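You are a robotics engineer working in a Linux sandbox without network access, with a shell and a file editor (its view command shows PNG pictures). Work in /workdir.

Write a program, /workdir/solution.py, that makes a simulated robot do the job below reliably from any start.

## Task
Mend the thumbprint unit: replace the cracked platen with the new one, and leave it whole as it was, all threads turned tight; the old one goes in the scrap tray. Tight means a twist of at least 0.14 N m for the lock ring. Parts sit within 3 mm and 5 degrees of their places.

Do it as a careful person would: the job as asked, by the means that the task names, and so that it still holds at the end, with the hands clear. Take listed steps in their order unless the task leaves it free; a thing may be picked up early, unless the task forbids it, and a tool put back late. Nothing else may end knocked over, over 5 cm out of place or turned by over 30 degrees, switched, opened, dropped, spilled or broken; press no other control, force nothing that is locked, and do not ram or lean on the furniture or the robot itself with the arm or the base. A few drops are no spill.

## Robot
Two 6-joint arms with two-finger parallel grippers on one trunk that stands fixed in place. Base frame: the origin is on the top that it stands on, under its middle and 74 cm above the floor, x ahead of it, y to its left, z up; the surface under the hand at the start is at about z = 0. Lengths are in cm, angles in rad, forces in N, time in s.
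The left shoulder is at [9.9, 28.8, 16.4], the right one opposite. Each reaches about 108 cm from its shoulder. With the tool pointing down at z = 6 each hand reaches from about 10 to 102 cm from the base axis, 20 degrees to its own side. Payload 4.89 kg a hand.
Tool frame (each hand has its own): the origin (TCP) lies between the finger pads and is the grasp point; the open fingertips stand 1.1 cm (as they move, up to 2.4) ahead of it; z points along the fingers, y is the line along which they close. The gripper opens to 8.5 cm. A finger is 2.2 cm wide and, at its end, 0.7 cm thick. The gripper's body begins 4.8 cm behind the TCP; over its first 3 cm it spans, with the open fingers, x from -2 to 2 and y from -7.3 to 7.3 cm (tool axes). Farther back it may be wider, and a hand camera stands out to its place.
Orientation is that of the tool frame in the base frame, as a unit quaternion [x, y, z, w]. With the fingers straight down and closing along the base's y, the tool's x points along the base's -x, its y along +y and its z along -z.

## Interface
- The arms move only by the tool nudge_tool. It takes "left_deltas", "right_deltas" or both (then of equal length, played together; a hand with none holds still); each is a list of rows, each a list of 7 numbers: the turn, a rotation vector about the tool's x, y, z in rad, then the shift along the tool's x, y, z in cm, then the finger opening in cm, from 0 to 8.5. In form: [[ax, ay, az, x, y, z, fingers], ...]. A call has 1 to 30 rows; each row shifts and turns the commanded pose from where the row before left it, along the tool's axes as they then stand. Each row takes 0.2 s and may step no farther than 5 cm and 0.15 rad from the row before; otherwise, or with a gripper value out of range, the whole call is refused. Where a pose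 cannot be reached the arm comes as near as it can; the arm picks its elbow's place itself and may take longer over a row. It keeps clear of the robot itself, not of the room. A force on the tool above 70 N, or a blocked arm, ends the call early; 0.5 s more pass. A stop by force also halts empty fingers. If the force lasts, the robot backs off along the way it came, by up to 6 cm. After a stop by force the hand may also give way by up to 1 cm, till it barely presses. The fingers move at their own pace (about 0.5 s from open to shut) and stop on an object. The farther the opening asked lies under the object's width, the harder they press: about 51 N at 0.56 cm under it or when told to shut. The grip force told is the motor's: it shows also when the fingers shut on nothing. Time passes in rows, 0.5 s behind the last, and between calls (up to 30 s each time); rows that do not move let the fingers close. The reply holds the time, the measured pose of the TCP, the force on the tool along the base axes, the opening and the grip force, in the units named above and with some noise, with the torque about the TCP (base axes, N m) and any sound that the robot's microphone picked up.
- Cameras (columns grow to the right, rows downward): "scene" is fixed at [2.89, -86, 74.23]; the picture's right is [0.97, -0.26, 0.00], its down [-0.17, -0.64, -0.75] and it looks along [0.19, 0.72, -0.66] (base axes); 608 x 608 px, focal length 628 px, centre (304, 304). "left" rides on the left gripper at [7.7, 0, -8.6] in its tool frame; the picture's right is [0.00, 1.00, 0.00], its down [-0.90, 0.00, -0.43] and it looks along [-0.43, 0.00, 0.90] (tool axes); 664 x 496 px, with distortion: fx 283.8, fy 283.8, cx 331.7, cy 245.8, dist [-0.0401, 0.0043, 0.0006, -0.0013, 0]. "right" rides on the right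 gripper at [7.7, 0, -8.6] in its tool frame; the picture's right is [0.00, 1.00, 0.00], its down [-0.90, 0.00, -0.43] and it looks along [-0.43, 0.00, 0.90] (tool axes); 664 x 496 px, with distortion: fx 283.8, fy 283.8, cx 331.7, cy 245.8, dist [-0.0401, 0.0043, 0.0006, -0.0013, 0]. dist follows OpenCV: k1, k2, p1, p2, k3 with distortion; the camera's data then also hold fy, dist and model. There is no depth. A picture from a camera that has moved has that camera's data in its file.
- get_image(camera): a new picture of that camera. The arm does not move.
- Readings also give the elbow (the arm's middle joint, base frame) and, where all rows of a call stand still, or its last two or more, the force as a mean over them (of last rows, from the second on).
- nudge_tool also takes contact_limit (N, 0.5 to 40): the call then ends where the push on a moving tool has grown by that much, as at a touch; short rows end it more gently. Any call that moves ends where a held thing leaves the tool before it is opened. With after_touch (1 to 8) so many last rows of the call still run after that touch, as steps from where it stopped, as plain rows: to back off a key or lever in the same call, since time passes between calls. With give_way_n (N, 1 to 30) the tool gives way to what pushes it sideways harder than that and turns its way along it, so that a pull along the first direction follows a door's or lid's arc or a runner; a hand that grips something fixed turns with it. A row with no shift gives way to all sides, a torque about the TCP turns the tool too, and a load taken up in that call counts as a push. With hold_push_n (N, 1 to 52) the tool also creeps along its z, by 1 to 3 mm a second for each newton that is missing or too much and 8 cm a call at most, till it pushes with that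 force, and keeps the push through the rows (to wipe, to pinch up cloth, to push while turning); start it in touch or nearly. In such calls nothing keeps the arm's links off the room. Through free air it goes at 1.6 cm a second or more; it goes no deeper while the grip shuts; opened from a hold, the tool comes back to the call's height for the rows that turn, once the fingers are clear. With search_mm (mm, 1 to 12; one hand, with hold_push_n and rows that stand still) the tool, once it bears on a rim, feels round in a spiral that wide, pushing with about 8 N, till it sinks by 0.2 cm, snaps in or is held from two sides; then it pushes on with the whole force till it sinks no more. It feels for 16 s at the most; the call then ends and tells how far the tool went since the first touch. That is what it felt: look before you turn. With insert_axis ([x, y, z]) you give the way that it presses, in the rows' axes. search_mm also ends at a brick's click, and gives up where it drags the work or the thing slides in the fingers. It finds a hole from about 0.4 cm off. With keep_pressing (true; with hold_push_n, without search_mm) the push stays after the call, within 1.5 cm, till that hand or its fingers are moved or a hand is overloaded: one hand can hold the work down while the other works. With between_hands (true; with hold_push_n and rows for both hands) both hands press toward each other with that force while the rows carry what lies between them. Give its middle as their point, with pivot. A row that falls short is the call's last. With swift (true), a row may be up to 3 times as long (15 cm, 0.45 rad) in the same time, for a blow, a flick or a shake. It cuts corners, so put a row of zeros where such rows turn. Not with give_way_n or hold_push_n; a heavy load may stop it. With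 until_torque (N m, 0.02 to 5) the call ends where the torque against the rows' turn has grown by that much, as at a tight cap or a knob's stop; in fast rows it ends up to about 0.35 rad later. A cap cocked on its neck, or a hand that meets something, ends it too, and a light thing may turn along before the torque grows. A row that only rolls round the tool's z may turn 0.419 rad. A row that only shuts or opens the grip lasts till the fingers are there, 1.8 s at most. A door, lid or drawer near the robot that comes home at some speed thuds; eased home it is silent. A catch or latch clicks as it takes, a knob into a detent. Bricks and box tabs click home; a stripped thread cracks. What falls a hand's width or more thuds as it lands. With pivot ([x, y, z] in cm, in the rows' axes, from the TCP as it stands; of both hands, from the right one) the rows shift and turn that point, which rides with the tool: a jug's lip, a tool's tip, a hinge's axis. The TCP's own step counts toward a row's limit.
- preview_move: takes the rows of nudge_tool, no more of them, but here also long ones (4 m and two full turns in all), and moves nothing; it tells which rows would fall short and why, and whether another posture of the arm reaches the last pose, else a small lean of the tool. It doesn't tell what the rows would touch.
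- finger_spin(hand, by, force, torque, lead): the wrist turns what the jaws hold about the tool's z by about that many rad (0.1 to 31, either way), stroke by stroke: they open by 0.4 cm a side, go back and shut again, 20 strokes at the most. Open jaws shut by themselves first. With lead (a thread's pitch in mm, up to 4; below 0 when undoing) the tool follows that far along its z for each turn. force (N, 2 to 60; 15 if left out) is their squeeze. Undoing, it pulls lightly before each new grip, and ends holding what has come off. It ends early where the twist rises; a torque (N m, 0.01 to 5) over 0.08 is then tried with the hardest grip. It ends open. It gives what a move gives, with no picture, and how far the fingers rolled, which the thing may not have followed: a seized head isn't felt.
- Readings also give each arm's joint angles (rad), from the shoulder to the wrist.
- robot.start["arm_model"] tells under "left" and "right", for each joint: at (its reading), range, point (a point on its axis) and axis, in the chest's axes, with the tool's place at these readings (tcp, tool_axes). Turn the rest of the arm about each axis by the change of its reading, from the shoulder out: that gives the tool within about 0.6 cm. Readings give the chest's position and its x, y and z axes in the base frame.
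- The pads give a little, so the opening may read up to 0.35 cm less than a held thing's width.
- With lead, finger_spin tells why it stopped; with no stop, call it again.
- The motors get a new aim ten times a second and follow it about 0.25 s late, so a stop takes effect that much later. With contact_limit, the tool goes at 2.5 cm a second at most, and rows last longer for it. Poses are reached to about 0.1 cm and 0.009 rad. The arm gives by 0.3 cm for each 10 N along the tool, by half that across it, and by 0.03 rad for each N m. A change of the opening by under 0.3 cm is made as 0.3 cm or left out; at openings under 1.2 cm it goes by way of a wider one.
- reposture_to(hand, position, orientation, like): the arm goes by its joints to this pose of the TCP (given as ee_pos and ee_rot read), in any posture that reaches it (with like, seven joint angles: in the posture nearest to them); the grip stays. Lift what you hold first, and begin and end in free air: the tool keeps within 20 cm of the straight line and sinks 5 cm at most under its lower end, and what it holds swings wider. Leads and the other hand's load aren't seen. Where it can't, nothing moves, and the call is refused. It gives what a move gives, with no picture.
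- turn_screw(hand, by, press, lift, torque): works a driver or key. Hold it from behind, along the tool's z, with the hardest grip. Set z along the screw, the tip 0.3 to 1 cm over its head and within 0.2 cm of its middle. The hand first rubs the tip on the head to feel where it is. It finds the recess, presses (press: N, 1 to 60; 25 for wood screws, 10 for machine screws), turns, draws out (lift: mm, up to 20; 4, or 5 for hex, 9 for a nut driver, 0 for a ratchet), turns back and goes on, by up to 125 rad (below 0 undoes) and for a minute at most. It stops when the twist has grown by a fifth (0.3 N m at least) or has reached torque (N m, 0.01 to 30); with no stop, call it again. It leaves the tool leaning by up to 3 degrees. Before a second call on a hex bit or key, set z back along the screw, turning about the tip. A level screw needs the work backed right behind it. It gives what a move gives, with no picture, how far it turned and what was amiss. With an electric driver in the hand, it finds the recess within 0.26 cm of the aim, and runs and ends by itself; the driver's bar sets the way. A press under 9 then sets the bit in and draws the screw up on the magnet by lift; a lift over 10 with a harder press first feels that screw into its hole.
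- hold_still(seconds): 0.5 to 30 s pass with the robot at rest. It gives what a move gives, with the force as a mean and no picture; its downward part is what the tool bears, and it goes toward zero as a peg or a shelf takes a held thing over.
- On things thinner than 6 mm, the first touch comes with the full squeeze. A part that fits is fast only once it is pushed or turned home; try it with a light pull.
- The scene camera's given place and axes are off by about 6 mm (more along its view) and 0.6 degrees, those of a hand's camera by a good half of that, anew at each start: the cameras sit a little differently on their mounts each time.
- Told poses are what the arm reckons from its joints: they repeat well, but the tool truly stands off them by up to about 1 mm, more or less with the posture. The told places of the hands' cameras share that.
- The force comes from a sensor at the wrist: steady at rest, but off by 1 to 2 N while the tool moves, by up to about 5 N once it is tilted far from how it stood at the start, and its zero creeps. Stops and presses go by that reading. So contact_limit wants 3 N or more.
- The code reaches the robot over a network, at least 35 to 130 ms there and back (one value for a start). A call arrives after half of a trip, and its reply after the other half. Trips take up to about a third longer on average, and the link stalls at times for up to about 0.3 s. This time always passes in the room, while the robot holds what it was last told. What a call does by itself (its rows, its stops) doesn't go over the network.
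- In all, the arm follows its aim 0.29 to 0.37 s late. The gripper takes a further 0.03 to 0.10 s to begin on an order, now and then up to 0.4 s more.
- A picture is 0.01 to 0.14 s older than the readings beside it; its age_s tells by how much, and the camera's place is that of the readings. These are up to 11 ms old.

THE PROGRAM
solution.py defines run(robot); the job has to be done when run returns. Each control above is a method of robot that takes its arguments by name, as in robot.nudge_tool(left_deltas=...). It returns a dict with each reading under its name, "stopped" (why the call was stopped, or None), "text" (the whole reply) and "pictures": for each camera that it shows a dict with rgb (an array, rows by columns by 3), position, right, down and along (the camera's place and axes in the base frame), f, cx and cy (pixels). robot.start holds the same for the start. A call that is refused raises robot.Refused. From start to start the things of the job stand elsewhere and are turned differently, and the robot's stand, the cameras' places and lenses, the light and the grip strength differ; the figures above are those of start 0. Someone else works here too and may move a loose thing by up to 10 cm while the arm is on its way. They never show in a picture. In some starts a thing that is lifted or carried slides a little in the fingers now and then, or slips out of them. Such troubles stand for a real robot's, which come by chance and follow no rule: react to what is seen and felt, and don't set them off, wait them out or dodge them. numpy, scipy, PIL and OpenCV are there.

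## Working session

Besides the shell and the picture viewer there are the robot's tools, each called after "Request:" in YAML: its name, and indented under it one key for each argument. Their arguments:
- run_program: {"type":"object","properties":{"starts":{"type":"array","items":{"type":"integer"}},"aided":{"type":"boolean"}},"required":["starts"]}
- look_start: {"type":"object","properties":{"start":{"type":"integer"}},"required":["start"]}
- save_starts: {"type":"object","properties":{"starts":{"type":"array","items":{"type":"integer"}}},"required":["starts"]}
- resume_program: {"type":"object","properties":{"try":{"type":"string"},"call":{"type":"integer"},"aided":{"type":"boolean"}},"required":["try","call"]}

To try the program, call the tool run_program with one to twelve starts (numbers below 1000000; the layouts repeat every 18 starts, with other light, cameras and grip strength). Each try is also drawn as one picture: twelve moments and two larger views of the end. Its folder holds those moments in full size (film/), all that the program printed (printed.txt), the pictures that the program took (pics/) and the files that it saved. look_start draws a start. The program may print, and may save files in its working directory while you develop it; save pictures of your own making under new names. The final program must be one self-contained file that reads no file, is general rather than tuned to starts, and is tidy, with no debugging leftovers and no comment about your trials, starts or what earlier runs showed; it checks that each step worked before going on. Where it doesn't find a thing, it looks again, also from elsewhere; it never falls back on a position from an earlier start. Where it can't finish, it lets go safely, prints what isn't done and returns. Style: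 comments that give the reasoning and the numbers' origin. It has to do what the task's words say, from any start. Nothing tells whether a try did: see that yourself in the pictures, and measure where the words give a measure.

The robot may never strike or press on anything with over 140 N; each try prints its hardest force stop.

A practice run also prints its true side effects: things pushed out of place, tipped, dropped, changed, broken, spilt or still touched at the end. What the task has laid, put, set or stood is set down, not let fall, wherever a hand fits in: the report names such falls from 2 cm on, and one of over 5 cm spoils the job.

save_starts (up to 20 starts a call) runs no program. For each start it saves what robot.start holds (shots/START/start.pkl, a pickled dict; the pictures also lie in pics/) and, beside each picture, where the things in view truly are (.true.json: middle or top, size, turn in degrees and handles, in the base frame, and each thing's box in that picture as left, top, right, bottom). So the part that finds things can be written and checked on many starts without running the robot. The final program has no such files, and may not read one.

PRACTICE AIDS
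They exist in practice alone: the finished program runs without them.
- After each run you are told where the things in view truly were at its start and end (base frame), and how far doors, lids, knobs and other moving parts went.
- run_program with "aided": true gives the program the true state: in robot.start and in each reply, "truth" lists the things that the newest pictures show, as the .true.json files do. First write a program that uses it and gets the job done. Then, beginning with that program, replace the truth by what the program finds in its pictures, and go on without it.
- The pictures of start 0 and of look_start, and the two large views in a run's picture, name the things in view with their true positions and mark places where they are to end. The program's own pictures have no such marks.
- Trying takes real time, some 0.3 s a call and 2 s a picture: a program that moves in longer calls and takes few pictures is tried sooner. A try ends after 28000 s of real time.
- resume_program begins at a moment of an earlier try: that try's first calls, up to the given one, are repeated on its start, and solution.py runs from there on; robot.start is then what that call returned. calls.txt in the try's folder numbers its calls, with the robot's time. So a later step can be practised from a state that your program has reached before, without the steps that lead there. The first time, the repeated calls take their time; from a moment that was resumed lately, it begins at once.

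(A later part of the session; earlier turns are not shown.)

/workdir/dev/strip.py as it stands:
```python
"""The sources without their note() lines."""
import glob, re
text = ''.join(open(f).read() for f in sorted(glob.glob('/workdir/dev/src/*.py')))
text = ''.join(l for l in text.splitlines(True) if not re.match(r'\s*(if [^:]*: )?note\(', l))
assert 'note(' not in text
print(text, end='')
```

Request:
run_program:
  starts: [147,148,149,150,151,152,153,154,155,156,157,158]
  aided: true

```text
start 147: the program ran to its end; ended at 1299 s after 984 calls; force stops 0; side effects: none; picture: runs/036_start147/film.png
truly, at the start (base frame, cm): thumbprint unit middle [25.0, -8.9, 3.2], turned -135.0 degrees; platen middle [26.5, -26.2, 1.6], turned -70.0 degrees; finger guide middle [25.0, -8.9, 6.9], turned -135.0 degrees; cracked platen middle [25.0, -8.9, 7.1], turned -135.0 degrees; leaflet middle [50.3, -31.5, 13.3], turned -78.0 degrees; scrap tray middle [27.0, 19.0, 1.4], turned -90.0 degrees
truly, at the end (base frame, cm): thumbprint unit middle [24.9, -9.0, 3.2], turned -135.0 degrees; platen middle [24.8, -9.1, 7.1], turned -92.0 degrees; platen seal middle [24.8, -9.0, 7.7], turned 53.0 degrees; lock ring middle [24.9, -9.0, 7.0], turned -33.0 degrees; finger guide middle [24.9, -9.0, 6.9], turned -45.0 degrees; cracked platen middle [27.0, 19.5, 1.8], turned 69.0 degrees; scrap tray top [27.0, 19.5, 0.4], turned -87.0 degrees; leaflet middle [50.3, -31.5, 13.3], turned -78.0 degrees; scrap tray middle [27.0, 19.5, 1.4], turned -87.0 degrees
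inject []
drop seal with the cracked platen [25. -9. 14.]
Trouble: the seal with the cracked platen slipped out of the fingers
Trouble: the finger guide is not where it was
drop seal with the cracked platen [33.  6. 10.]
Trouble: the seal with the cracked platen slipped out of the fingers
The unit is mended.
time 1299.4 calls 984 pics 112

start 148: the program ran to its end; ended at 1067 s after 901 calls; force stops 0; side effects: none; picture: runs/036_start148/film.png
truly, at the start (base frame, cm): thumbprint unit middle [24.0, 1.8, 3.2], turned -72.0 degrees; platen middle [11.7, -16.5, 1.6], turned -145.0 degrees; finger guide middle [24.0, 1.8, 6.9], turned -72.0 degrees; cracked platen middle [24.0, 1.8, 7.1], turned -72.0 degrees; scrap tray top [27.0, 24.0, 0.4], turned -90.0 degrees; leaflet middle [53.1, -32.1, 13.3], turned -94.0 degrees; scrap tray middle [27.0, 24.0, 1.4], turned -90.0 degrees
truly, at the end (base frame, cm): thumbprint unit middle [24.0, 1.7, 3.2], turned -72.0 degrees; platen middle [23.9, 1.7, 7.1], turned -167.0 degrees; lock ring middle [24.0, 1.7, 7.0], turned -1.0 degrees; finger guide middle [24.0, 1.7, 6.9], turned -73.0 degrees; cracked platen middle [27.0, 23.9, 1.8], turned 174.0 degrees; scrap tray top [27.0, 24.0, 0.4], turned -90.0 degrees; leaflet middle [53.1, -32.1, 13.3], turned -94.0 degrees; scrap tray middle [27.0, 24.0, 1.4], turned -90.0 degrees
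inject []
drop seal with the cracked platen [28.  1. 19.]
Trouble: the seal with the cracked platen slipped out of the fingers
Trouble: the seal lies there without the cracked platen
The unit is mended.
time 1066.9 calls 901 pics 94

start 149: the program ran to its end; ended at 890 s after 716 calls; force stops 0; side effects: none; picture: runs/036_start149/film.png
truly, at the start (base frame, cm): thumbprint unit middle [21.6, 2.3, 3.2], turned -150.0 degrees; platen middle [21.1, -15.6, 1.6], turned 133.0 degrees; lock ring middle [21.6, 2.3, 7.0], turned -150.0 degrees; finger guide middle [21.6, 2.3, 6.9], turned -150.0 degrees; cracked platen middle [21.6, 2.3, 7.1], turned -150.0 degrees; scrap tray top [32.0, 24.0, 0.4], turned -90.0 degrees; leaflet middle [56.0, -33.8, 13.3], turned -102.0 degrees; scrap tray middle [32.0, 24.0, 1.4], turned -90.0 degrees
truly, at the end (base frame, cm): thumbprint unit middle [21.6, 2.2, 3.2], turned -150.0 degrees; platen middle [21.6, 2.2, 7.1], turned 138.0 degrees; lock ring middle [21.6, 2.2, 7.0], turned -114.0 degrees; finger guide middle [21.6, 2.2, 6.9], turned -150.0 degrees; cracked platen middle [32.1, 23.4, 1.8], turned -99.0 degrees; scrap tray top [32.0, 24.0, 0.4], turned -90.0 degrees; leaflet middle [56.0, -33.8, 13.3], turned -102.0 degrees; scrap tray middle [32.0, 24.0, 1.4], turned -90.0 degrees
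inject []
The unit is mended.
time 890.4 calls 716 pics 65

start 150: the program ran to its end; ended at 1241 s after 960 calls; force stops 0; side effects: none; picture: runs/036_start150/film.png
truly, at the start (base frame, cm): thumbprint unit middle [28.9, -5.0, 3.2], turned -95.0 degrees; finger guide middle [28.9, -5.0, 6.9], turned -95.0 degrees; cracked platen middle [28.9, -5.0, 7.1], turned -95.0 degrees; leaflet middle [44.9, -45.7, 13.3], turned -101.0 degrees
truly, at the end (base frame, cm): thumbprint unit middle [28.7, -5.2, 3.2], turned -95.0 degrees; platen middle [28.6, -5.2, 7.1], turned 177.0 degrees; lock ring middle [28.7, -5.2, 7.0], turned -27.0 degrees; finger guide middle [45.0, -0.9, 1.9], turned 130.0 degrees; cracked platen middle [21.9, 13.7, 1.8], turned -126.0 degrees; scrap tray top [22.0, 14.0, 0.4], turned -90.0 degrees; leaflet middle [44.9, -45.7, 13.3], turned -101.0 degrees
inject ['rock', 'quit']
drop lock ring [40. -2. 13.]
Trouble: the lock ring slipped out of the fingers
drop finger guide [45. -1. 10.]
Trouble: the finger guide slipped out of the fingers
Trouble: INJECT quit
Trouble: INJECT quit
Trouble: INJECT quit
Trouble: INJECT quit
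Trouble: INJECT quit
Trouble: INJECT quit
Trouble: INJECT quit
Trouble: INJECT quit
Not done: put in the finger guide
time 1240.9 calls 960 pics 121

start 151: the program ran to its end; ended at 1265 s after 1006 calls; force stops 0; side effects: none; picture: runs/036_start151/film.png
truly, at the start (base frame, cm): thumbprint unit middle [9.9, -14.6, 3.2], turned -48.0 degrees; platen middle [28.2, -4.9, 1.6], turned -170.0 degrees; finger guide middle [9.9, -14.6, 6.9], turned -48.0 degrees; cracked platen middle [9.9, -14.6, 7.1], turned -48.0 degrees; scrap tray top [22.0, 14.0, 0.4], turned -90.0 degrees; leaflet middle [39.2, -36.5, 13.3], turned -106.0 degrees; scrap tray middle [22.0, 14.0, 1.4], turned -90.0 degrees
truly, at the end (base frame, cm): thumbprint unit middle [9.8, -14.9, 3.2], turned -48.0 degrees; platen middle [9.8, -14.9, 7.1], turned -151.0 degrees; platen seal middle [9.8, -14.9, 7.7], turned 46.0 degrees; lock ring middle [9.8, -14.9, 7.0], turned -12.0 degrees; finger guide middle [9.8, -14.9, 6.9], turned -48.0 degrees; cracked platen middle [22.5, 14.2, 1.8], turned 55.0 degrees; scrap tray top [21.9, 14.1, 0.4], turned -90.0 degrees; leaflet middle [39.2, -36.5, 13.3], turned -106.0 degrees
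inject ['pull']
drop seal with the cracked platen [28.  3. 17.]
Trouble: the seal with the cracked platen slipped out of the fingers
Trouble: INJECT hand-over
drop seal with the cracked platen [ 12. -12.  20.]
Trouble: the seal with the cracked platen slipped out of the fingers
The unit is mended.
time 1265.2 calls 1006 pics 112

start 152: the program ran to its end; ended at 1208 s after 967 calls; force stops 0; side effects: none; picture: runs/036_start152/film.png
truly, at the start (base frame, cm): thumbprint unit middle [17.4, -5.8, 3.2], turned -73.0 degrees; platen middle [32.5, -3.1, 1.6], turned -110.0 degrees; finger guide middle [17.4, -5.8, 6.9], turned -73.0 degrees; cracked platen middle [17.4, -5.8, 7.1], turned -73.0 degrees; leaflet middle [41.8, -35.8, 13.3], turned -85.0 degrees; scrap tray middle [27.0, 19.0, 1.4], turned -90.0 degrees
truly, at the end (base frame, cm): thumbprint unit middle [17.3, -6.0, 3.2], turned -73.0 degrees; platen middle [17.3, -5.9, 7.1], turned -116.0 degrees; lock ring middle [17.3, -6.0, 7.0], turned -1.0 degrees; finger guide middle [17.3, -6.0, 6.9], turned -73.0 degrees; cracked platen middle [27.0, 19.1, 1.8], turned -31.0 degrees; scrap tray top [27.0, 19.0, 0.4], turned -90.0 degrees; leaflet middle [41.8, -35.8, 13.3], turned -85.0 degrees; scrap tray middle [27.0, 19.0, 1.4], turned -90.0 degrees
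inject ['pull', 'rock']
Trouble: INJECT hand-over
drop seal with the cracked platen [28.  0. 19.]
Trouble: the seal with the cracked platen slipped out of the fingers
Trouble: the seal lies there without the cracked platen
drop lock ring [14. 10. 10.]
Trouble: the lock ring slipped out of the fingers
The unit is mended.
time 1207.9 calls 967 pics 112

start 153: the program ran to its end; ended at 1202 s after 935 calls; force stops 0; side effects: none; picture: runs/036_start153/film.png
truly, at the start (base frame, cm): thumbprint unit middle [20.0, 2.5, 3.2], turned -152.0 degrees; finger guide middle [20.0, 2.5, 6.9], turned -152.0 degrees; scrap tray top [22.0, 24.0, 0.4], turned -90.0 degrees; leaflet middle [50.2, -36.8, 13.3], turned -92.0 degrees
truly, at the end (base frame, cm): thumbprint unit middle [19.9, 2.4, 3.2], turned -151.0 degrees; platen middle [19.9, 2.3, 7.1], turned 139.0 degrees; platen seal middle [19.9, 2.3, 7.7], turned -22.0 degrees; lock ring middle [19.9, 2.4, 7.0], turned -58.0 degrees; finger guide middle [19.9, 2.4, 6.9], turned -151.0 degrees; cracked platen middle [21.6, 24.3, 1.8], turned 76.0 degrees; scrap tray top [22.0, 24.0, 0.4], turned -90.0 degrees; leaflet middle [50.2, -36.8, 13.3], turned -92.0 degrees; scrap tray middle [22.0, 24.0, 1.4], turned -90.0 degrees
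inject ['pull', 'rock']
drop seal with the cracked platen [20.  2. 14.]
Trouble: the seal with the cracked platen slipped out of the fingers
drop seal with the cracked platen [19.  1. 14.]
Trouble: the seal with the cracked platen slipped out of the fingers
Trouble: INJECT hand-over
The unit is mended.
time 1201.8 calls 935 pics 104

start 154: the program ran to its end; ended at 1145 s after 941 calls; force stops 0; side effects: none; picture: runs/036_start154/film.png
truly, at the start (base frame, cm): thumbprint unit middle [15.3, 15.0, 3.2], turned 110.0 degrees; platen middle [4.5, 8.9, 1.6], turned -3.0 degrees; finger guide middle [15.3, 15.0, 6.9], turned 110.0 degrees; cracked platen middle [15.3, 15.0, 7.1], turned 110.0 degrees; scrap tray top [22.6, -11.3, 0.4], turned 135.0 degrees; scrap tray middle [22.6, -11.3, 1.4], turned 135.0 degrees
truly, at the end (base frame, cm): thumbprint unit middle [15.4, 15.2, 3.2], turned 112.0 degrees; lock ring middle [15.4, 15.2, 7.0], turned 165.0 degrees; finger guide middle [32.1, 13.0, 1.9], turned -132.0 degrees; cracked platen middle [22.6, -11.6, 1.8], turned -50.0 degrees; scrap tray top [22.1, -11.3, 0.4], turned 138.0 degrees
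inject ['pull', 'rock', 'quit']
Trouble: INJECT hand-over
drop seal with the cracked platen [24. -1. 17.]
Trouble: the seal with the cracked platen slipped out of the fingers
Trouble: the fingers met something on their way to the seal with the cracked platen
drop seal with the cracked platen [ 33. -12.   7.]
Trouble: the seal with the cracked platen slipped out of the fingers
Trouble: the left hand could not get to [34. 46. 36.]
Trouble: INJECT quit
Trouble: INJECT quit
Trouble: INJECT quit
Trouble: INJECT quit
Trouble: INJECT quit
Trouble: INJECT quit
Trouble: INJECT quit
Trouble: INJECT quit
Not done: put in the finger guide
time 1145.3 calls 941 pics 117

start 155: the program ran to its end; ended at 1259 s after 1008 calls; force stops 0; side effects: none; picture: runs/036_start155/film.png
truly, at the start (base frame, cm): thumbprint unit middle [31.6, -13.3, 3.2], turned -69.0 degrees; platen middle [23.5, -36.3, 1.6], turned 110.0 degrees; finger guide middle [31.6, -13.3, 6.9], turned -69.0 degrees; cracked platen middle [31.6, -13.3, 7.1], turned -69.0 degrees; scrap tray top [27.0, 19.0, 0.4], turned -90.0 degrees; leaflet middle [53.7, -41.5, 13.3], turned -90.0 degrees
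truly, at the end (base frame, cm): thumbprint unit middle [31.5, -13.4, 3.2], turned -69.0 degrees; platen middle [31.5, -13.4, 7.1], turned 102.0 degrees; platen seal middle [31.5, -13.4, 7.7], turned -44.0 degrees; lock ring middle [31.5, -13.4, 7.0], turned -14.0 degrees; finger guide middle [31.5, -13.4, 6.9], turned -69.0 degrees; cracked platen middle [27.4, 21.0, 1.8], turned 68.0 degrees; scrap tray top [27.0, 20.7, 0.4], turned -95.0 degrees; leaflet middle [53.7, -41.5, 13.3], turned -90.0 degrees; scrap tray middle [27.0, 20.7, 1.4], turned -95.0 degrees
inject ['pull', 'rock']
drop seal with the cracked platen [28.  3. 17.]
Trouble: the seal with the cracked platen slipped out of the fingers
drop seal with the cracked platen [23.  7. 10.]
Trouble: the seal with the cracked platen slipped out of the fingers
Trouble: INJECT hand-over
The unit is mended.
time 1258.5 calls 1008 pics 119

start 156: the program ran to its end; ended at 949 s after 706 calls; force stops 0; side effects: none; picture: runs/036_start156/film.png
truly, at the start (base frame, cm): thumbprint unit middle [13.4, 6.8, 3.2], turned -106.0 degrees; platen middle [28.7, 1.8, 1.6], turned 12.0 degrees; finger guide middle [13.4, 6.8, 6.9], turned -106.0 degrees; cracked platen middle [13.4, 6.8, 7.1], turned -106.0 degrees; leaflet middle [42.7, -32.8, 13.3], turned -77.0 degrees; scrap tray middle [22.0, 29.0, 1.4], turned -90.0 degrees
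truly, at the end (base frame, cm): thumbprint unit middle [13.4, 6.7, 3.2], turned -106.0 degrees; platen middle [13.3, 6.7, 7.1], turned 14.0 degrees; platen seal middle [13.4, 6.7, 7.7], turned 141.0 degrees; finger guide middle [13.4, 6.7, 6.9], turned -106.0 degrees; cracked platen middle [21.7, 28.9, 1.8], turned 46.0 degrees; scrap tray top [22.0, 29.0, 0.4], turned -90.0 degrees; leaflet middle [42.7, -32.8, 13.3], turned -77.0 degrees; scrap tray middle [22.0, 29.0, 1.4], turned -90.0 degrees
inject []
The unit is mended.
time 948.6 calls 706 pics 65

start 157: the program ran to its end; ended at 1291 s after 1031 calls; force stops 0; side effects: none; picture: runs/036_start157/film.png
truly, at the start (base frame, cm): thumbprint unit middle [20.7, 3.1, 3.2], turned -68.0 degrees; platen middle [31.8, -26.2, 1.6], turned -120.0 degrees; lock ring middle [20.7, 3.1, 7.0], turned -68.0 degrees; finger guide middle [20.7, 3.1, 6.9], turned -68.0 degrees; cracked platen middle [20.7, 3.1, 7.1], turned -68.0 degrees; scrap tray top [32.0, 24.0, 0.4], turned -90.0 degrees; leaflet middle [49.8, -34.1, 13.3], turned -84.0 degrees; scrap tray middle [32.0, 24.0, 1.4], turned -90.0 degrees
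truly, at the end (base frame, cm): thumbprint unit middle [20.6, 3.0, 3.2], turned -68.0 degrees; platen middle [20.6, 3.0, 7.1], turned -124.0 degrees; platen seal middle [20.6, 3.0, 7.7], turned -162.0 degrees; lock ring middle [20.6, 3.0, 7.0], turned -19.0 degrees; finger guide middle [20.6, 3.0, 6.9], turned -68.0 degrees; cracked platen middle [32.2, 24.6, 1.8], turned -100.0 degrees; scrap tray top [32.0, 24.4, 0.4], turned -90.0 degrees; leaflet middle [49.8, -34.1, 13.3], turned -84.0 degrees; scrap tray middle [32.0, 24.4, 1.4], turned -90.0 degrees
inject ['pull']
Trouble: INJECT hand-over
drop seal with the cracked platen [24.  3. 20.]
Trouble: the seal with the cracked platen slipped out of the fingers
Trouble: the fingers met something on their way to the seal with the cracked platen
Trouble: the fingers met something on their way to the seal with the cracked platen
Trouble: the fingers missed the seal with the cracked platen
The unit is mended.
time 1291.2 calls 1031 pics 120

start 158: the program ran to its end; ended at 2771 s after 2321 calls; force stops 0; side effects: tr cracked on the floor; tr cracked was dropped, not set down; picture: runs/036_start158/film.png
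truly, at the start (base frame, cm): thumbprint unit middle [14.7, -8.9, 3.2], turned -95.0 degrees; finger guide middle [14.7, -8.9, 6.9], turned -95.0 degrees; cracked platen middle [14.7, -8.9, 7.1], turned -95.0 degrees; scrap tray top [22.0, 14.0, 0.4], turned -90.0 degrees; leaflet middle [45.9, -43.6, 13.3], turned -104.0 degrees
truly, at the end (base frame, cm): thumbprint unit middle [14.6, -9.0, 3.2], turned -95.0 degrees; platen middle [14.7, -9.1, 7.1], turned 49.0 degrees; lock ring middle [14.6, -9.0, 7.0], turned -88.0 degrees; finger guide middle [14.6, -9.0, 6.9], turned -95.0 degrees; cracked platen middle [125.0, -5.3, -72.6], turned 29.0 degrees; scrap tray top [18.8, 14.0, 0.4], turned -75.0 degrees; leaflet middle [45.9, -43.6, 13.3], turned -104.0 degrees
inject []
drop cracked platen [28. 19. 22.]
Trouble: the cracked platen slipped out of the fingers
Trouble: the cracked platen is nowhere to be seen
Trouble: the cracked platen is nowhere to be seen
Trouble: the cracked platen is nowhere to be seen
Trouble: the cracked platen is nowhere to be seen
Trouble: the cracked platen is nowhere to be seen
Trouble: the cracked platen is nowhere to be seen
Trouble: the cracked platen is nowhere to be seen
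Trouble: the cracked platen is nowhere to be seen
Trouble: the seal is not where it was
drop lock ring [ -2. -14.  13.]
Trouble: the lock ring slipped out of the fingers
Trouble: the fingers missed the lock ring
Not done: lay the cracked platen in the tray
time 2770.6 calls 2321 pics 356
```

```bash
cd /workdir && cat dev/build.sh && dev/build.sh final && wc -l solution.py && sed -n 1,400p solution.py
```

```text
#!/bin/bash
cd /workdir
if [ "$1" = final ]; then python3 dev/strip.py > solution.py; else cat dev/src/*.py dev/debug.py $1 > solution.py; fi
mkdir -p dev/builds; n=$(ls runs | tail -1 | cut -c1-3); cp solution.py dev/builds/$(printf %03d $((10#$n + 1))).py
python3 -c "import ast;ast.parse(open('solution.py').read())" && wc -l solution.py
1568 solution.py
1568 solution.py
"""Replace the cracked platen of the thumbprint unit.

The unit is a stack: a square finger guide pushed on over a brass lock ring, which is screwed on over
a rubber seal, which clings to the glass of the platen, which lies loose in the neck. One hand takes
the stack apart and builds it again round the new platen. The other pulls the cracked platen out of
the seal and lays it in the tray.

The fits leave about half a millimetre, far less than the hand cameras' mounts are known to. So the
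working hand first finds its camera's true mount from views all round the unit. From then on each
thing is placed by fitting its outline to the edges in a picture, right before it is touched.

Units are cm, rad, N and N m. A pose is a 4 x 4 matrix in the base frame.
"""
from collections import namedtuple
from contextlib import suppress
from functools import partial
from itertools import combinations, islice, product

import cv2
import numpy as np
from scipy.spatial.transform import Rotation


# ---------------------------------------------------------------------------------------------------
# Poses

X, Y, Z = np.eye(3)


def pose_of(place=(0, 0, 0), turn=(0, 0, 0)):
    """The pose at a place, turned by a rotation vector."""
    pose = np.eye(4)
    pose[:3, :3] = Rotation.from_rotvec(np.array(turn, float)).as_matrix()
    pose[:3, 3] = place
    return pose


def moved(pose, points):
    """Points of a frame, in the frame that its pose is given in."""
    return np.asarray(points, float) @ pose[:3, :3].T + pose[:3, 3]


def shifted(pose, by):
    return pose_of(by) @ pose


def apart(first, second):
    """The level distance between places."""
    return np.linalg.norm((first - second)[..., :2], axis=-1)


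def yaw_of(pose):
    return np.arctan2(pose[1, 0], pose[0, 0])


def lean_of(pose):
    """The angle between a pose's z and the vertical."""
    return np.arccos(np.clip(pose[2, 2], -1, 1))


def wrapped(angle, period=2 * np.pi):
    return (angle + period / 2) % period - period / 2


def grid(half, step, first=X, second=Y):
    """The shifts of a square raster in the plane of two directions."""
    run = np.arange(-round(half / step), round(half / step) + 1) * step
    return (run[:, None, None] * first + run[None, :, None] * second).reshape(-1, 3)


# ---------------------------------------------------------------------------------------------------
# The things. Each is a list of convex shapes, stacked about the middle of its foot. The
# sizes were measured in close pictures, and between the fingers.

# cue: the step in red, green and blue on entering the outline. With ANY any step counts; so it does
#   with None, which also says that the shape is not of the thing's colour.
# solid: whether the shape hides those behind it; a rim drawn on a face does not.
Shape = namedtuple('Shape', 'points cue solid', defaults=(None, True))

DARK, BLUE, GREEN = (-0.4, -0.65, -0.65), (-0.7, -0.15, 0.7), (-0.8, 0.55, 0.25)
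BRASS, ORANGE, RED, ANY = (0.5, 0.3, -0.8), (0.7, -0.25, -0.65), (0.5, -0.6, -0.6), (0, 0, 0)


def drum(diameter, *heights):
    """Points on level circles at these heights."""
    around = np.linspace(0, 2 * np.pi, 72, endpoint=False)
    return np.array([[diameter / 2 * np.cos(a), diameter / 2 * np.sin(a), z] for z in heights for a in around])


def block(length, width, low, high, rounding=0.0):
    """Points that span a box, whose edges may be rounded."""
    corners = np.array([[a * (length / 2 - rounding), b * (width / 2 - rounding), z]
                        for a in (-1, 1) for b in (-1, 1) for z in (low + rounding, high - rounding)])
    if not rounding:
        return corners
    ball = np.concatenate([drum(2 * np.cos(a), np.sin(a))[::6] for a in np.linspace(-np.pi / 2, np.pi / 2, 7)])
    return (corners[:, None] + rounding * ball).reshape(-1, 3)


def raised(shapes, by):
    return [shape._replace(points=shape.points + by * Z) for shape in shapes]


def rim(diameter, z):
    return Shape(drum(diameter, z), solid=False)


def platen_shapes(cue, bare=1.8):
    """A glass, bare from that height up, on a metal foot, which mirrors its surroundings and so has no colour."""
    return [Shape(np.r_[drum(2.17, bare, 3.08), drum(1.98, 3.18)], cue), Shape(drum(2.78, 0, 1.8))]


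class Thing:
    """What is known of a thing beforehand.

    colour: a test on a pixel's log(green / red), log(blue / green) and log brightness against the table.
    period: the turn after which it looks the same (0: it is round).
    grip: the height over its foot of the spot that the fingers aim at; their tips go 0.6 cm past it.
    seat: its foot's height in the unit.
    """

    def __init__(self, name, shapes, colour, period=0.0, grip=0.0, seat=0.0):
        self.name, self.shapes, self.colour = name, shapes, colour
        self.period, self.grip, self.seat = period, grip, seat
        self.points = np.concatenate([shape.points for shape in shapes])
        self.width, _, self.height = np.ptp(self.points, axis=0)
        self.middle = self.height / 2 * Z
        self.radius = np.linalg.norm(self.points[:, :2], axis=1).max()
        self.opening = self.width + 1.7  # the open fingers pass it with 8 mm to spare
        # As an obstacle it is a raster of columns, given by their tops.
        self.tops = np.concatenate([grid(0.5, 0.125) * np.ptp(shape.points, axis=0) + shape.points[:, 2].max() * Z
                                    for shape in shapes if shape.solid])


UNIT = Thing('unit', [Shape(block(8.04, 8.04, 1.33, 5.04, 0.46), BLUE), Shape(block(13, 12, 0, 1.47, 0.3), DARK)],
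             lambda green, blue, light: (green + blue > 0.33) & (blue > 0.14), np.pi)
TRAY = Thing('scrap tray', [Shape(block(13, 10, 0, 2.8, 0.3), RED)],
             lambda green, blue, light: (green < -0.5) & (blue > -0.45), np.pi)
GUIDE = Thing('finger guide',
              [rim(2.73, 3.85), Shape(block(5.5, 5.5, 0, 3.85), DARK), Shape(block(4.92, 4.92, 0, 0), solid=False)],
              lambda green, blue, light: (light < -0.3) & (abs(green + 0.1) < 0.22) & (abs(blue) < 0.3),
              np.pi / 2, grip=1.6, seat=5.0)
RING = Thing('lock ring', [rim(2.35, 2.85), Shape(drum(4.38, 0, 2.85), BRASS), rim(3.55, 0)],
             lambda green, blue, light: (green > -0.6) & (blue < -0.45), grip=1.35, seat=5.6)
# The fingertips stop just above the seal's foot, so that it can be set on the table.
SEAL = Thing('seal', [rim(2.29, 0.8), Shape(drum(3.4, 0, 0.8), ORANGE)],
             lambda green, blue, light: (green < -0.5) & (blue < -0.4), grip=0.72, seat=7.3)
# A platen is held by its metal foot, with the fingertips just above the 0.8 cm that sink into the neck.
NEW = Thing('new platen', [*platen_shapes(GREEN), rim(2.78, 1.8)],
            lambda green, blue, light: (green > 0.33) & (blue < -0.13), grip=1.6, seat=5.5)
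OLD = Thing('cracked platen', platen_shapes(ANY),
            lambda green, blue, light: (abs(green + 0.1) < 0.17) & (abs(blue + 0.45) < 0.25), grip=1.6, seat=5.5)
# The seal clings to the glass, so it brings the cracked platen along.
PAIR = Thing('seal with the cracked platen', [*platen_shapes(None, 2.6), *raised(SEAL.shapes[1:], 1.8)],
             SEAL.colour, grip=2.3, seat=5.5)
WHOLE = Thing('unit', raised(GUIDE.shapes[1:2], GUIDE.seat) + UNIT.shapes, UNIT.colour, np.pi)
STACK = block(5.6, 5.6, 5, 9)  # the room on the unit that its parts may fill


# ---------------------------------------------------------------------------------------------------
# Pictures

# The hand camera's nominal pose in the tool frame, as the robot's readings give it.
CAMERA = pose_of((7.68, 0, -8.56), -np.radians(25.47) * Y) @ pose_of(turn=np.pi / 2 * Z)


def tip_ahead(opening):
    """How far the fingertips stand ahead of the TCP; they swing forward as they close."""
    return np.interp(opening, [0, 3.0, 4.4, 5.5, 8.5], [2.41, 2.39, 2.23, 2.04, 1.12])


class View:
    """A hand camera's picture, with the tool's pose and the camera's correction (mount) that go with it."""

    def __init__(self, picture, tcp, opening, mount):
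        self.rgb = cv2.GaussianBlur(picture['rgb'].astype(np.float32), (0, 0), 0.7)
        self.focal = np.array([picture['f'], picture['fy']])
        self.centre = np.array([picture['cx'], picture['cy']])
        self.lens = np.array(picture['dist'], float)
        self.opening = opening
        red, green, blue = np.log(cv2.GaussianBlur(self.rgb, (0, 0), 1.0) + 6).transpose(2, 0, 1)
        self.tints = green - red, blue - green, green - np.median(green[:250])  # the upper half is mostly table
        # The picture's axes have more digits than the tool's quaternion, but its place wanders by
        # over a millimetre against the TCP's, and it is by the TCP that the arm is steered.
        axes = Rotation.from_matrix(np.array([picture['right'], picture['down'], picture['along']]).T)
        self.tool = pose_of(tcp, axes.as_rotvec()) @ pose_of(turn=Rotation.from_matrix(CAMERA[:3, :3].T).as_rotvec())
        self.set_mount(mount)

    def set_mount(self, mount):
        """Place the camera; a mount is its shift and its rotation vector off the nominal pose."""
        self.camera = self.tool @ CAMERA @ pose_of(mount[:3], mount[3:])

    def project(self, points):
        """The pixels at which points of the base frame are seen."""
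        seen = (points - self.camera[:3, 3]) @ self.camera[:3, :3]
        x, y = (seen[..., k] / np.maximum(seen[..., 2], 0.5) for k in (0, 1))
        r = np.minimum(x * x + y * y, 4.0)  # beyond the picture's corners the lens formula folds back
        k1, k2, p1, p2, k3 = self.lens
        bent = np.stack([x * k + 2 * p1 * x * y + p2 * (r + 2 * x * x),
                         y * k + 2 * p2 * x * y + p1 * (r + 2 * y * y)], -1)
        return bent * self.focal + self.centre

    def at_height(self, pixels, z):
        """Where the rays through these pixels come down to the height z."""
        flat = (np.reshape(pixels, (-1, 1, 2)) - self.centre) / self.focal
        flat = cv2.undistortPoints(flat, np.eye(3), self.lens)[:, 0]
        rays = np.c_[flat, np.ones(len(flat))] @ self.camera[:3, :3].T
        return self.camera[:3, 3] + rays * ((z - self.camera[2, 3]) / np.minimum(rays[:, 2:], -0.05))

    def cover(self, mask, points, margin=3):
        """Mark in a mask, and return it with, what a point cloud spans and a margin (px) round that."""
        hull = cv2.convexHull(np.round(self.project(points)).astype(np.int32))
        cv2.fillConvexPoly(mask, hull, 1)
        if margin:
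            cv2.polylines(mask, [hull], True, 1, 2 * margin)
        return mask

    def hidden(self, *clouds):
        """A mask of the picture's border, the gripper, and what these point clouds span."""
        mask = np.ones(self.rgb.shape[:2], np.uint8)
        mask[4:-4, 4:-4] = 0
        half, tip = self.opening / 2, tip_ahead(self.opening)
        pad = [[x, y, z] for x in (-1.15, 1.15) for y in (half, half + 0.8) for z in (tip, tip - 4)]
        link = [[x, half + y, tip - 1.6] for x in (-1.2, 1.2) for y in (0.7, 1.4)]
        link += [[x, y, z] for x in (-2, 2) for y, z in ((half + 0.2, tip - 4.2), (half + 3.5, tip - 4.2), (7.5, -5.5))]
        for side in ([1, 1, 1], [1, -1, 1]):
            self.cover(mask, moved(self.tool, np.multiply(pad, side)))
            self.cover(mask, moved(self.tool, np.multiply(link, side)))
        self.cover(mask, moved(self.tool, block(4, 15, -7, -5.2)))
        for cloud in clouds:
            self.cover(mask, cloud, 5)
        return mask

    def bare_table(self):
        """Where the picture shows the teal table top, or a glare so wide and even that only it can be."""
        green, blue, light = self.tints
        teal = (green > 0.025) & (green < 0.33) & (blue > -0.2) & (blue < 0.1) & (light > -0.7)
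        glare = cv2.erode(self.rgb[..., 1], np.ones((15, 15))) > 215
        return cv2.morphologyEx((teal | glare).astype(np.uint8), cv2.MORPH_OPEN, np.ones((9, 9))) > 0


def lookup(image, pixels):
    """The image's nearest values; pixels outside take those of its border."""
    pixels = np.clip(np.round(pixels).astype(int), 0, [image.shape[1] - 1, image.shape[0] - 1])
    return image[pixels[..., 1], pixels[..., 0]]


# ---------------------------------------------------------------------------------------------------
# Fitting outlines to edges

def nearest_first(view, shapes, pose):
    """Stacked shapes in the order in which they hide each other; a rim comes before the face that bears it."""
    eye = (view.camera[:3, 3] - pose[:3, 3]) @ pose[:3, 2]

    def distance(shape):
        return round(max(shape.points[:, 2].min() - eye, eye - shape.points[:, 2].max(), 0), 3)

    return sorted(shapes, key=lambda shape: (distance(shape), shape.solid))


def outline(view, shapes, pose, mask):
    """Points every 3 px along the visible outlines: their places on the thing, outward normals and cues."""
    mask = mask.copy()
    found = []
    for shape in nearest_first(view, shapes, pose):
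        cloud = moved(pose, shape.points)
        pixels = view.project(cloud)
        first = cv2.convexHull(pixels.astype(np.float32), returnPoints=False)[:, 0]
        second = np.roll(first, -1)
        sides = pixels[second] - pixels[first]
        lengths = np.linalg.norm(sides, axis=1) + 1e-9
        ends = np.cumsum(lengths)
        along = np.arange(1.5, min(ends[-1], 3000), 3.0)
        k = np.searchsorted(ends, along)
        rest = ((ends[k] - along) / lengths[k])[:, None]
        points = shape.points[first[k]] * rest + shape.points[second[k]] * (1 - rest)
        normals = np.c_[sides[k, 1], -sides[k, 0]] / lengths[k, None]
        cues = np.tile(shape.cue or ANY, (len(k), 1))
        found.append(np.c_[points, normals, cues][lookup(mask, view.project(moved(pose, points))) == 0])
        if shape.solid:
            view.cover(mask, cloud)
    return np.split(np.concatenate(found), [3, 5], axis=1)


def contrast(steps, cues):
    """How strong colour steps (..., point, rgb) are in the sense of each point's cue."""
    return np.where(cues.any(axis=1), (steps * cues).sum(-1), 0.7 * np.linalg.norm(steps, axis=-1))


def nearest_edges(view, pixels, normals, cues, reach):
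    """For each outline point the best edge within reach (px) across it, and a weight for its strength."""
    run = np.arange(-reach - 1.5, reach + 1.6, 0.5)
    across = pixels + run[:, None, None] * normals
    profile = np.mean([cv2.remap(view.rgb, (across + side * normals[:, ::-1] * [-1, 1]).astype(np.float32), None,
                                 cv2.INTER_LINEAR) for side in (-1.2, 0, 1.2)], axis=0)
    strength = contrast(profile[:-2] - profile[2:], cues)
    before, here, after = strength[:-2], strength[1:-1], strength[2:]
    peaks = np.where((here >= before) & (here > after), here, 0)
    best = np.argmax(peaks * np.exp(-0.5 * (run[2:-2, None] / reach) ** 2), axis=0), np.arange(len(pixels))
    bend = np.minimum(before[best] - 2 * here[best] + after[best], -1e-6)
    offset = run[2:-2][best[0]] + 0.25 * np.clip((before[best] - after[best]) / bend, -1, 1)
    # Grain makes steps of up to 2 grey levels a pixel; from 6 on an edge is beyond doubt.
    return pixels + offset[:, None] * normals, np.clip((peaks[best] - 2) / 4, 0, 1)


def coarse(views, masks, shapes, poses, shifts):
    """Each of these poses at the shift where its outline lies on the most edge; the best come first."""
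    scores = np.zeros((len(poses), len(shifts)))
    for view, mask in zip(views, masks):
        slopes = np.stack(np.gradient(cv2.GaussianBlur(view.rgb, (0, 0), 1.2), axis=(1, 0)), axis=2)
        slopes[mask > 0] = 0
        for pose, score in zip(poses, scores):
            found = outline(view, shapes, pose, mask)
            points, normals, cues = (part[::len(part) * len(views) // 250 + 1] for part in found)
            if len(points) >= 10:
                pixels = view.project(moved(pose, points) + shifts[:, None])
                steps = np.einsum('spac,pa->spc', lookup(slopes, pixels), -normals)
                # The root and the cap keep a few strong edges from outweighing a whole faint outline.
                score += np.sqrt(np.clip(contrast(steps, cues) - 1, 0, 12)).mean(axis=1)
    return [shifted(poses[k], shifts[scores[k].argmax()]) for k in np.argsort(-scores.max(axis=1))]


def fit(views, masks, shapes, pose, spread=(1, 1, 0, 0, 0, 0.1), about=None, mount=None, reaches=(5, 3, 2, 1.5)):
    """Move a pose till its outline lies on the edges in all these views.

    spread says how far it may plausibly shift along and turn about the axes of the frame about (0: not
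    at all); left out, they let it slide on the table. With a mount, that is corrected too, in place.
    Returns the pose and the share of the outline that has an edge within a pixel.
    """
    about = pose_of(pose[:3, 3]) if about is None else about
    within = np.linalg.inv(about) @ pose
    # The mounts are told to be off by a good 3 mm and 0.3 degrees.
    spread = np.r_[spread, [0.4] * 3 + [0.006] * 3 if mount is not None else []]
    free = np.flatnonzero(spread)
    change = np.zeros(len(spread))

    def posed(change):
        if mount is not None:
            for view in views:
                view.set_mount(mount + change[6:])
        return about @ pose_of(change[:3], change[3:6]) @ within

    def misses(change):
        now = posed(change)
        return np.concatenate([((view.project(moved(now, points)) - edges) * normals).sum(axis=1)
                               for view, points, normals, edges, _ in pairs])

    for reach in reaches:
        now, pairs = posed(change), []
        for view, mask in zip(views, masks):
            points, normals, cues = outline(view, shapes, now, mask)
            if len(points) >= 10:
                pairs.append((view, points, normals,
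                              *nearest_edges(view, view.project(moved(now, points)), normals, cues, reach)))
        if not pairs:
            return pose, 0.0
        sure = np.concatenate([pair[-1] for pair in pairs])
        for _ in range(4):  # Gauss-Newton steps in units of the spread, with stray edges weighted down
            miss = misses(change)
            slope = np.stack([(misses(change + 1e-3 * spread * np.eye(len(spread))[k]) - miss) * 1e3 for k in free], 1)
            weight = sure / (1 + (miss / max(0.4, reach / 3)) ** 2)
            change[free] -= spread[free] * np.linalg.solve(slope.T @ (slope * weight[:, None]) + np.eye(len(free)),
                                                           slope.T @ (miss * weight) + change[free] / spread[free])
    share = np.mean((np.abs(misses(change)) < 1.0) & (sure > 0.25))
    pose = posed(change)
    if mount is not None:
        mount += change[6:]
    return pose, share


# ---------------------------------------------------------------------------------------------------
# Finding things

def patches(view, thing, mask):
    """The middles and the sizes (px) of the picture's patches of a thing's colour."""
    found = (thing.colour(*view.tints) & (mask == 0)).astype(np.uint8)
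    found = cv2.morphologyEx(found, cv2.MORPH_OPEN, np.ones((2, 2)))
    _, _, stats, centres = cv2.connectedComponentsWithStats(cv2.morphologyEx(found, cv2.MORPH_CLOSE, np.ones((9, 9))))
    return zip(centres[1:], np.sqrt(stats[1:, cv2.CC_STAT_AREA]))


def likeness(view, thing, pose, mask):
    """How well the thing's colour fills its coloured shapes and keeps out of their surroundings (0 to 1)."""
    covered, expected = np.zeros_like(mask), np.zeros(mask.shape, bool)
    for shape in nearest_first(view, thing.shapes, pose):
        before = covered.copy()
        if shape.solid:
            view.cover(covered, moved(pose, shape.points), 0)
        if shape.cue and (shape.cue != DARK or thing is GUIDE):
            expected |= covered > before
    near = view.cover(covered, moved(pose, thing.points), 10) > mask
    found = thing.colour(*view.tints)
    return (found & expected)[near].sum() / max((found | expected)[near].sum(), 30)


def merit(views, masks, thing, pose, share):
    """A fit's worth, from 0 to 2: edges alone are fooled by a neighbour's, and colour alone is too blurred."""
    return share + np.mean([likeness(view, thing, pose, mask) for view, mask in zip(views, masks)])
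```

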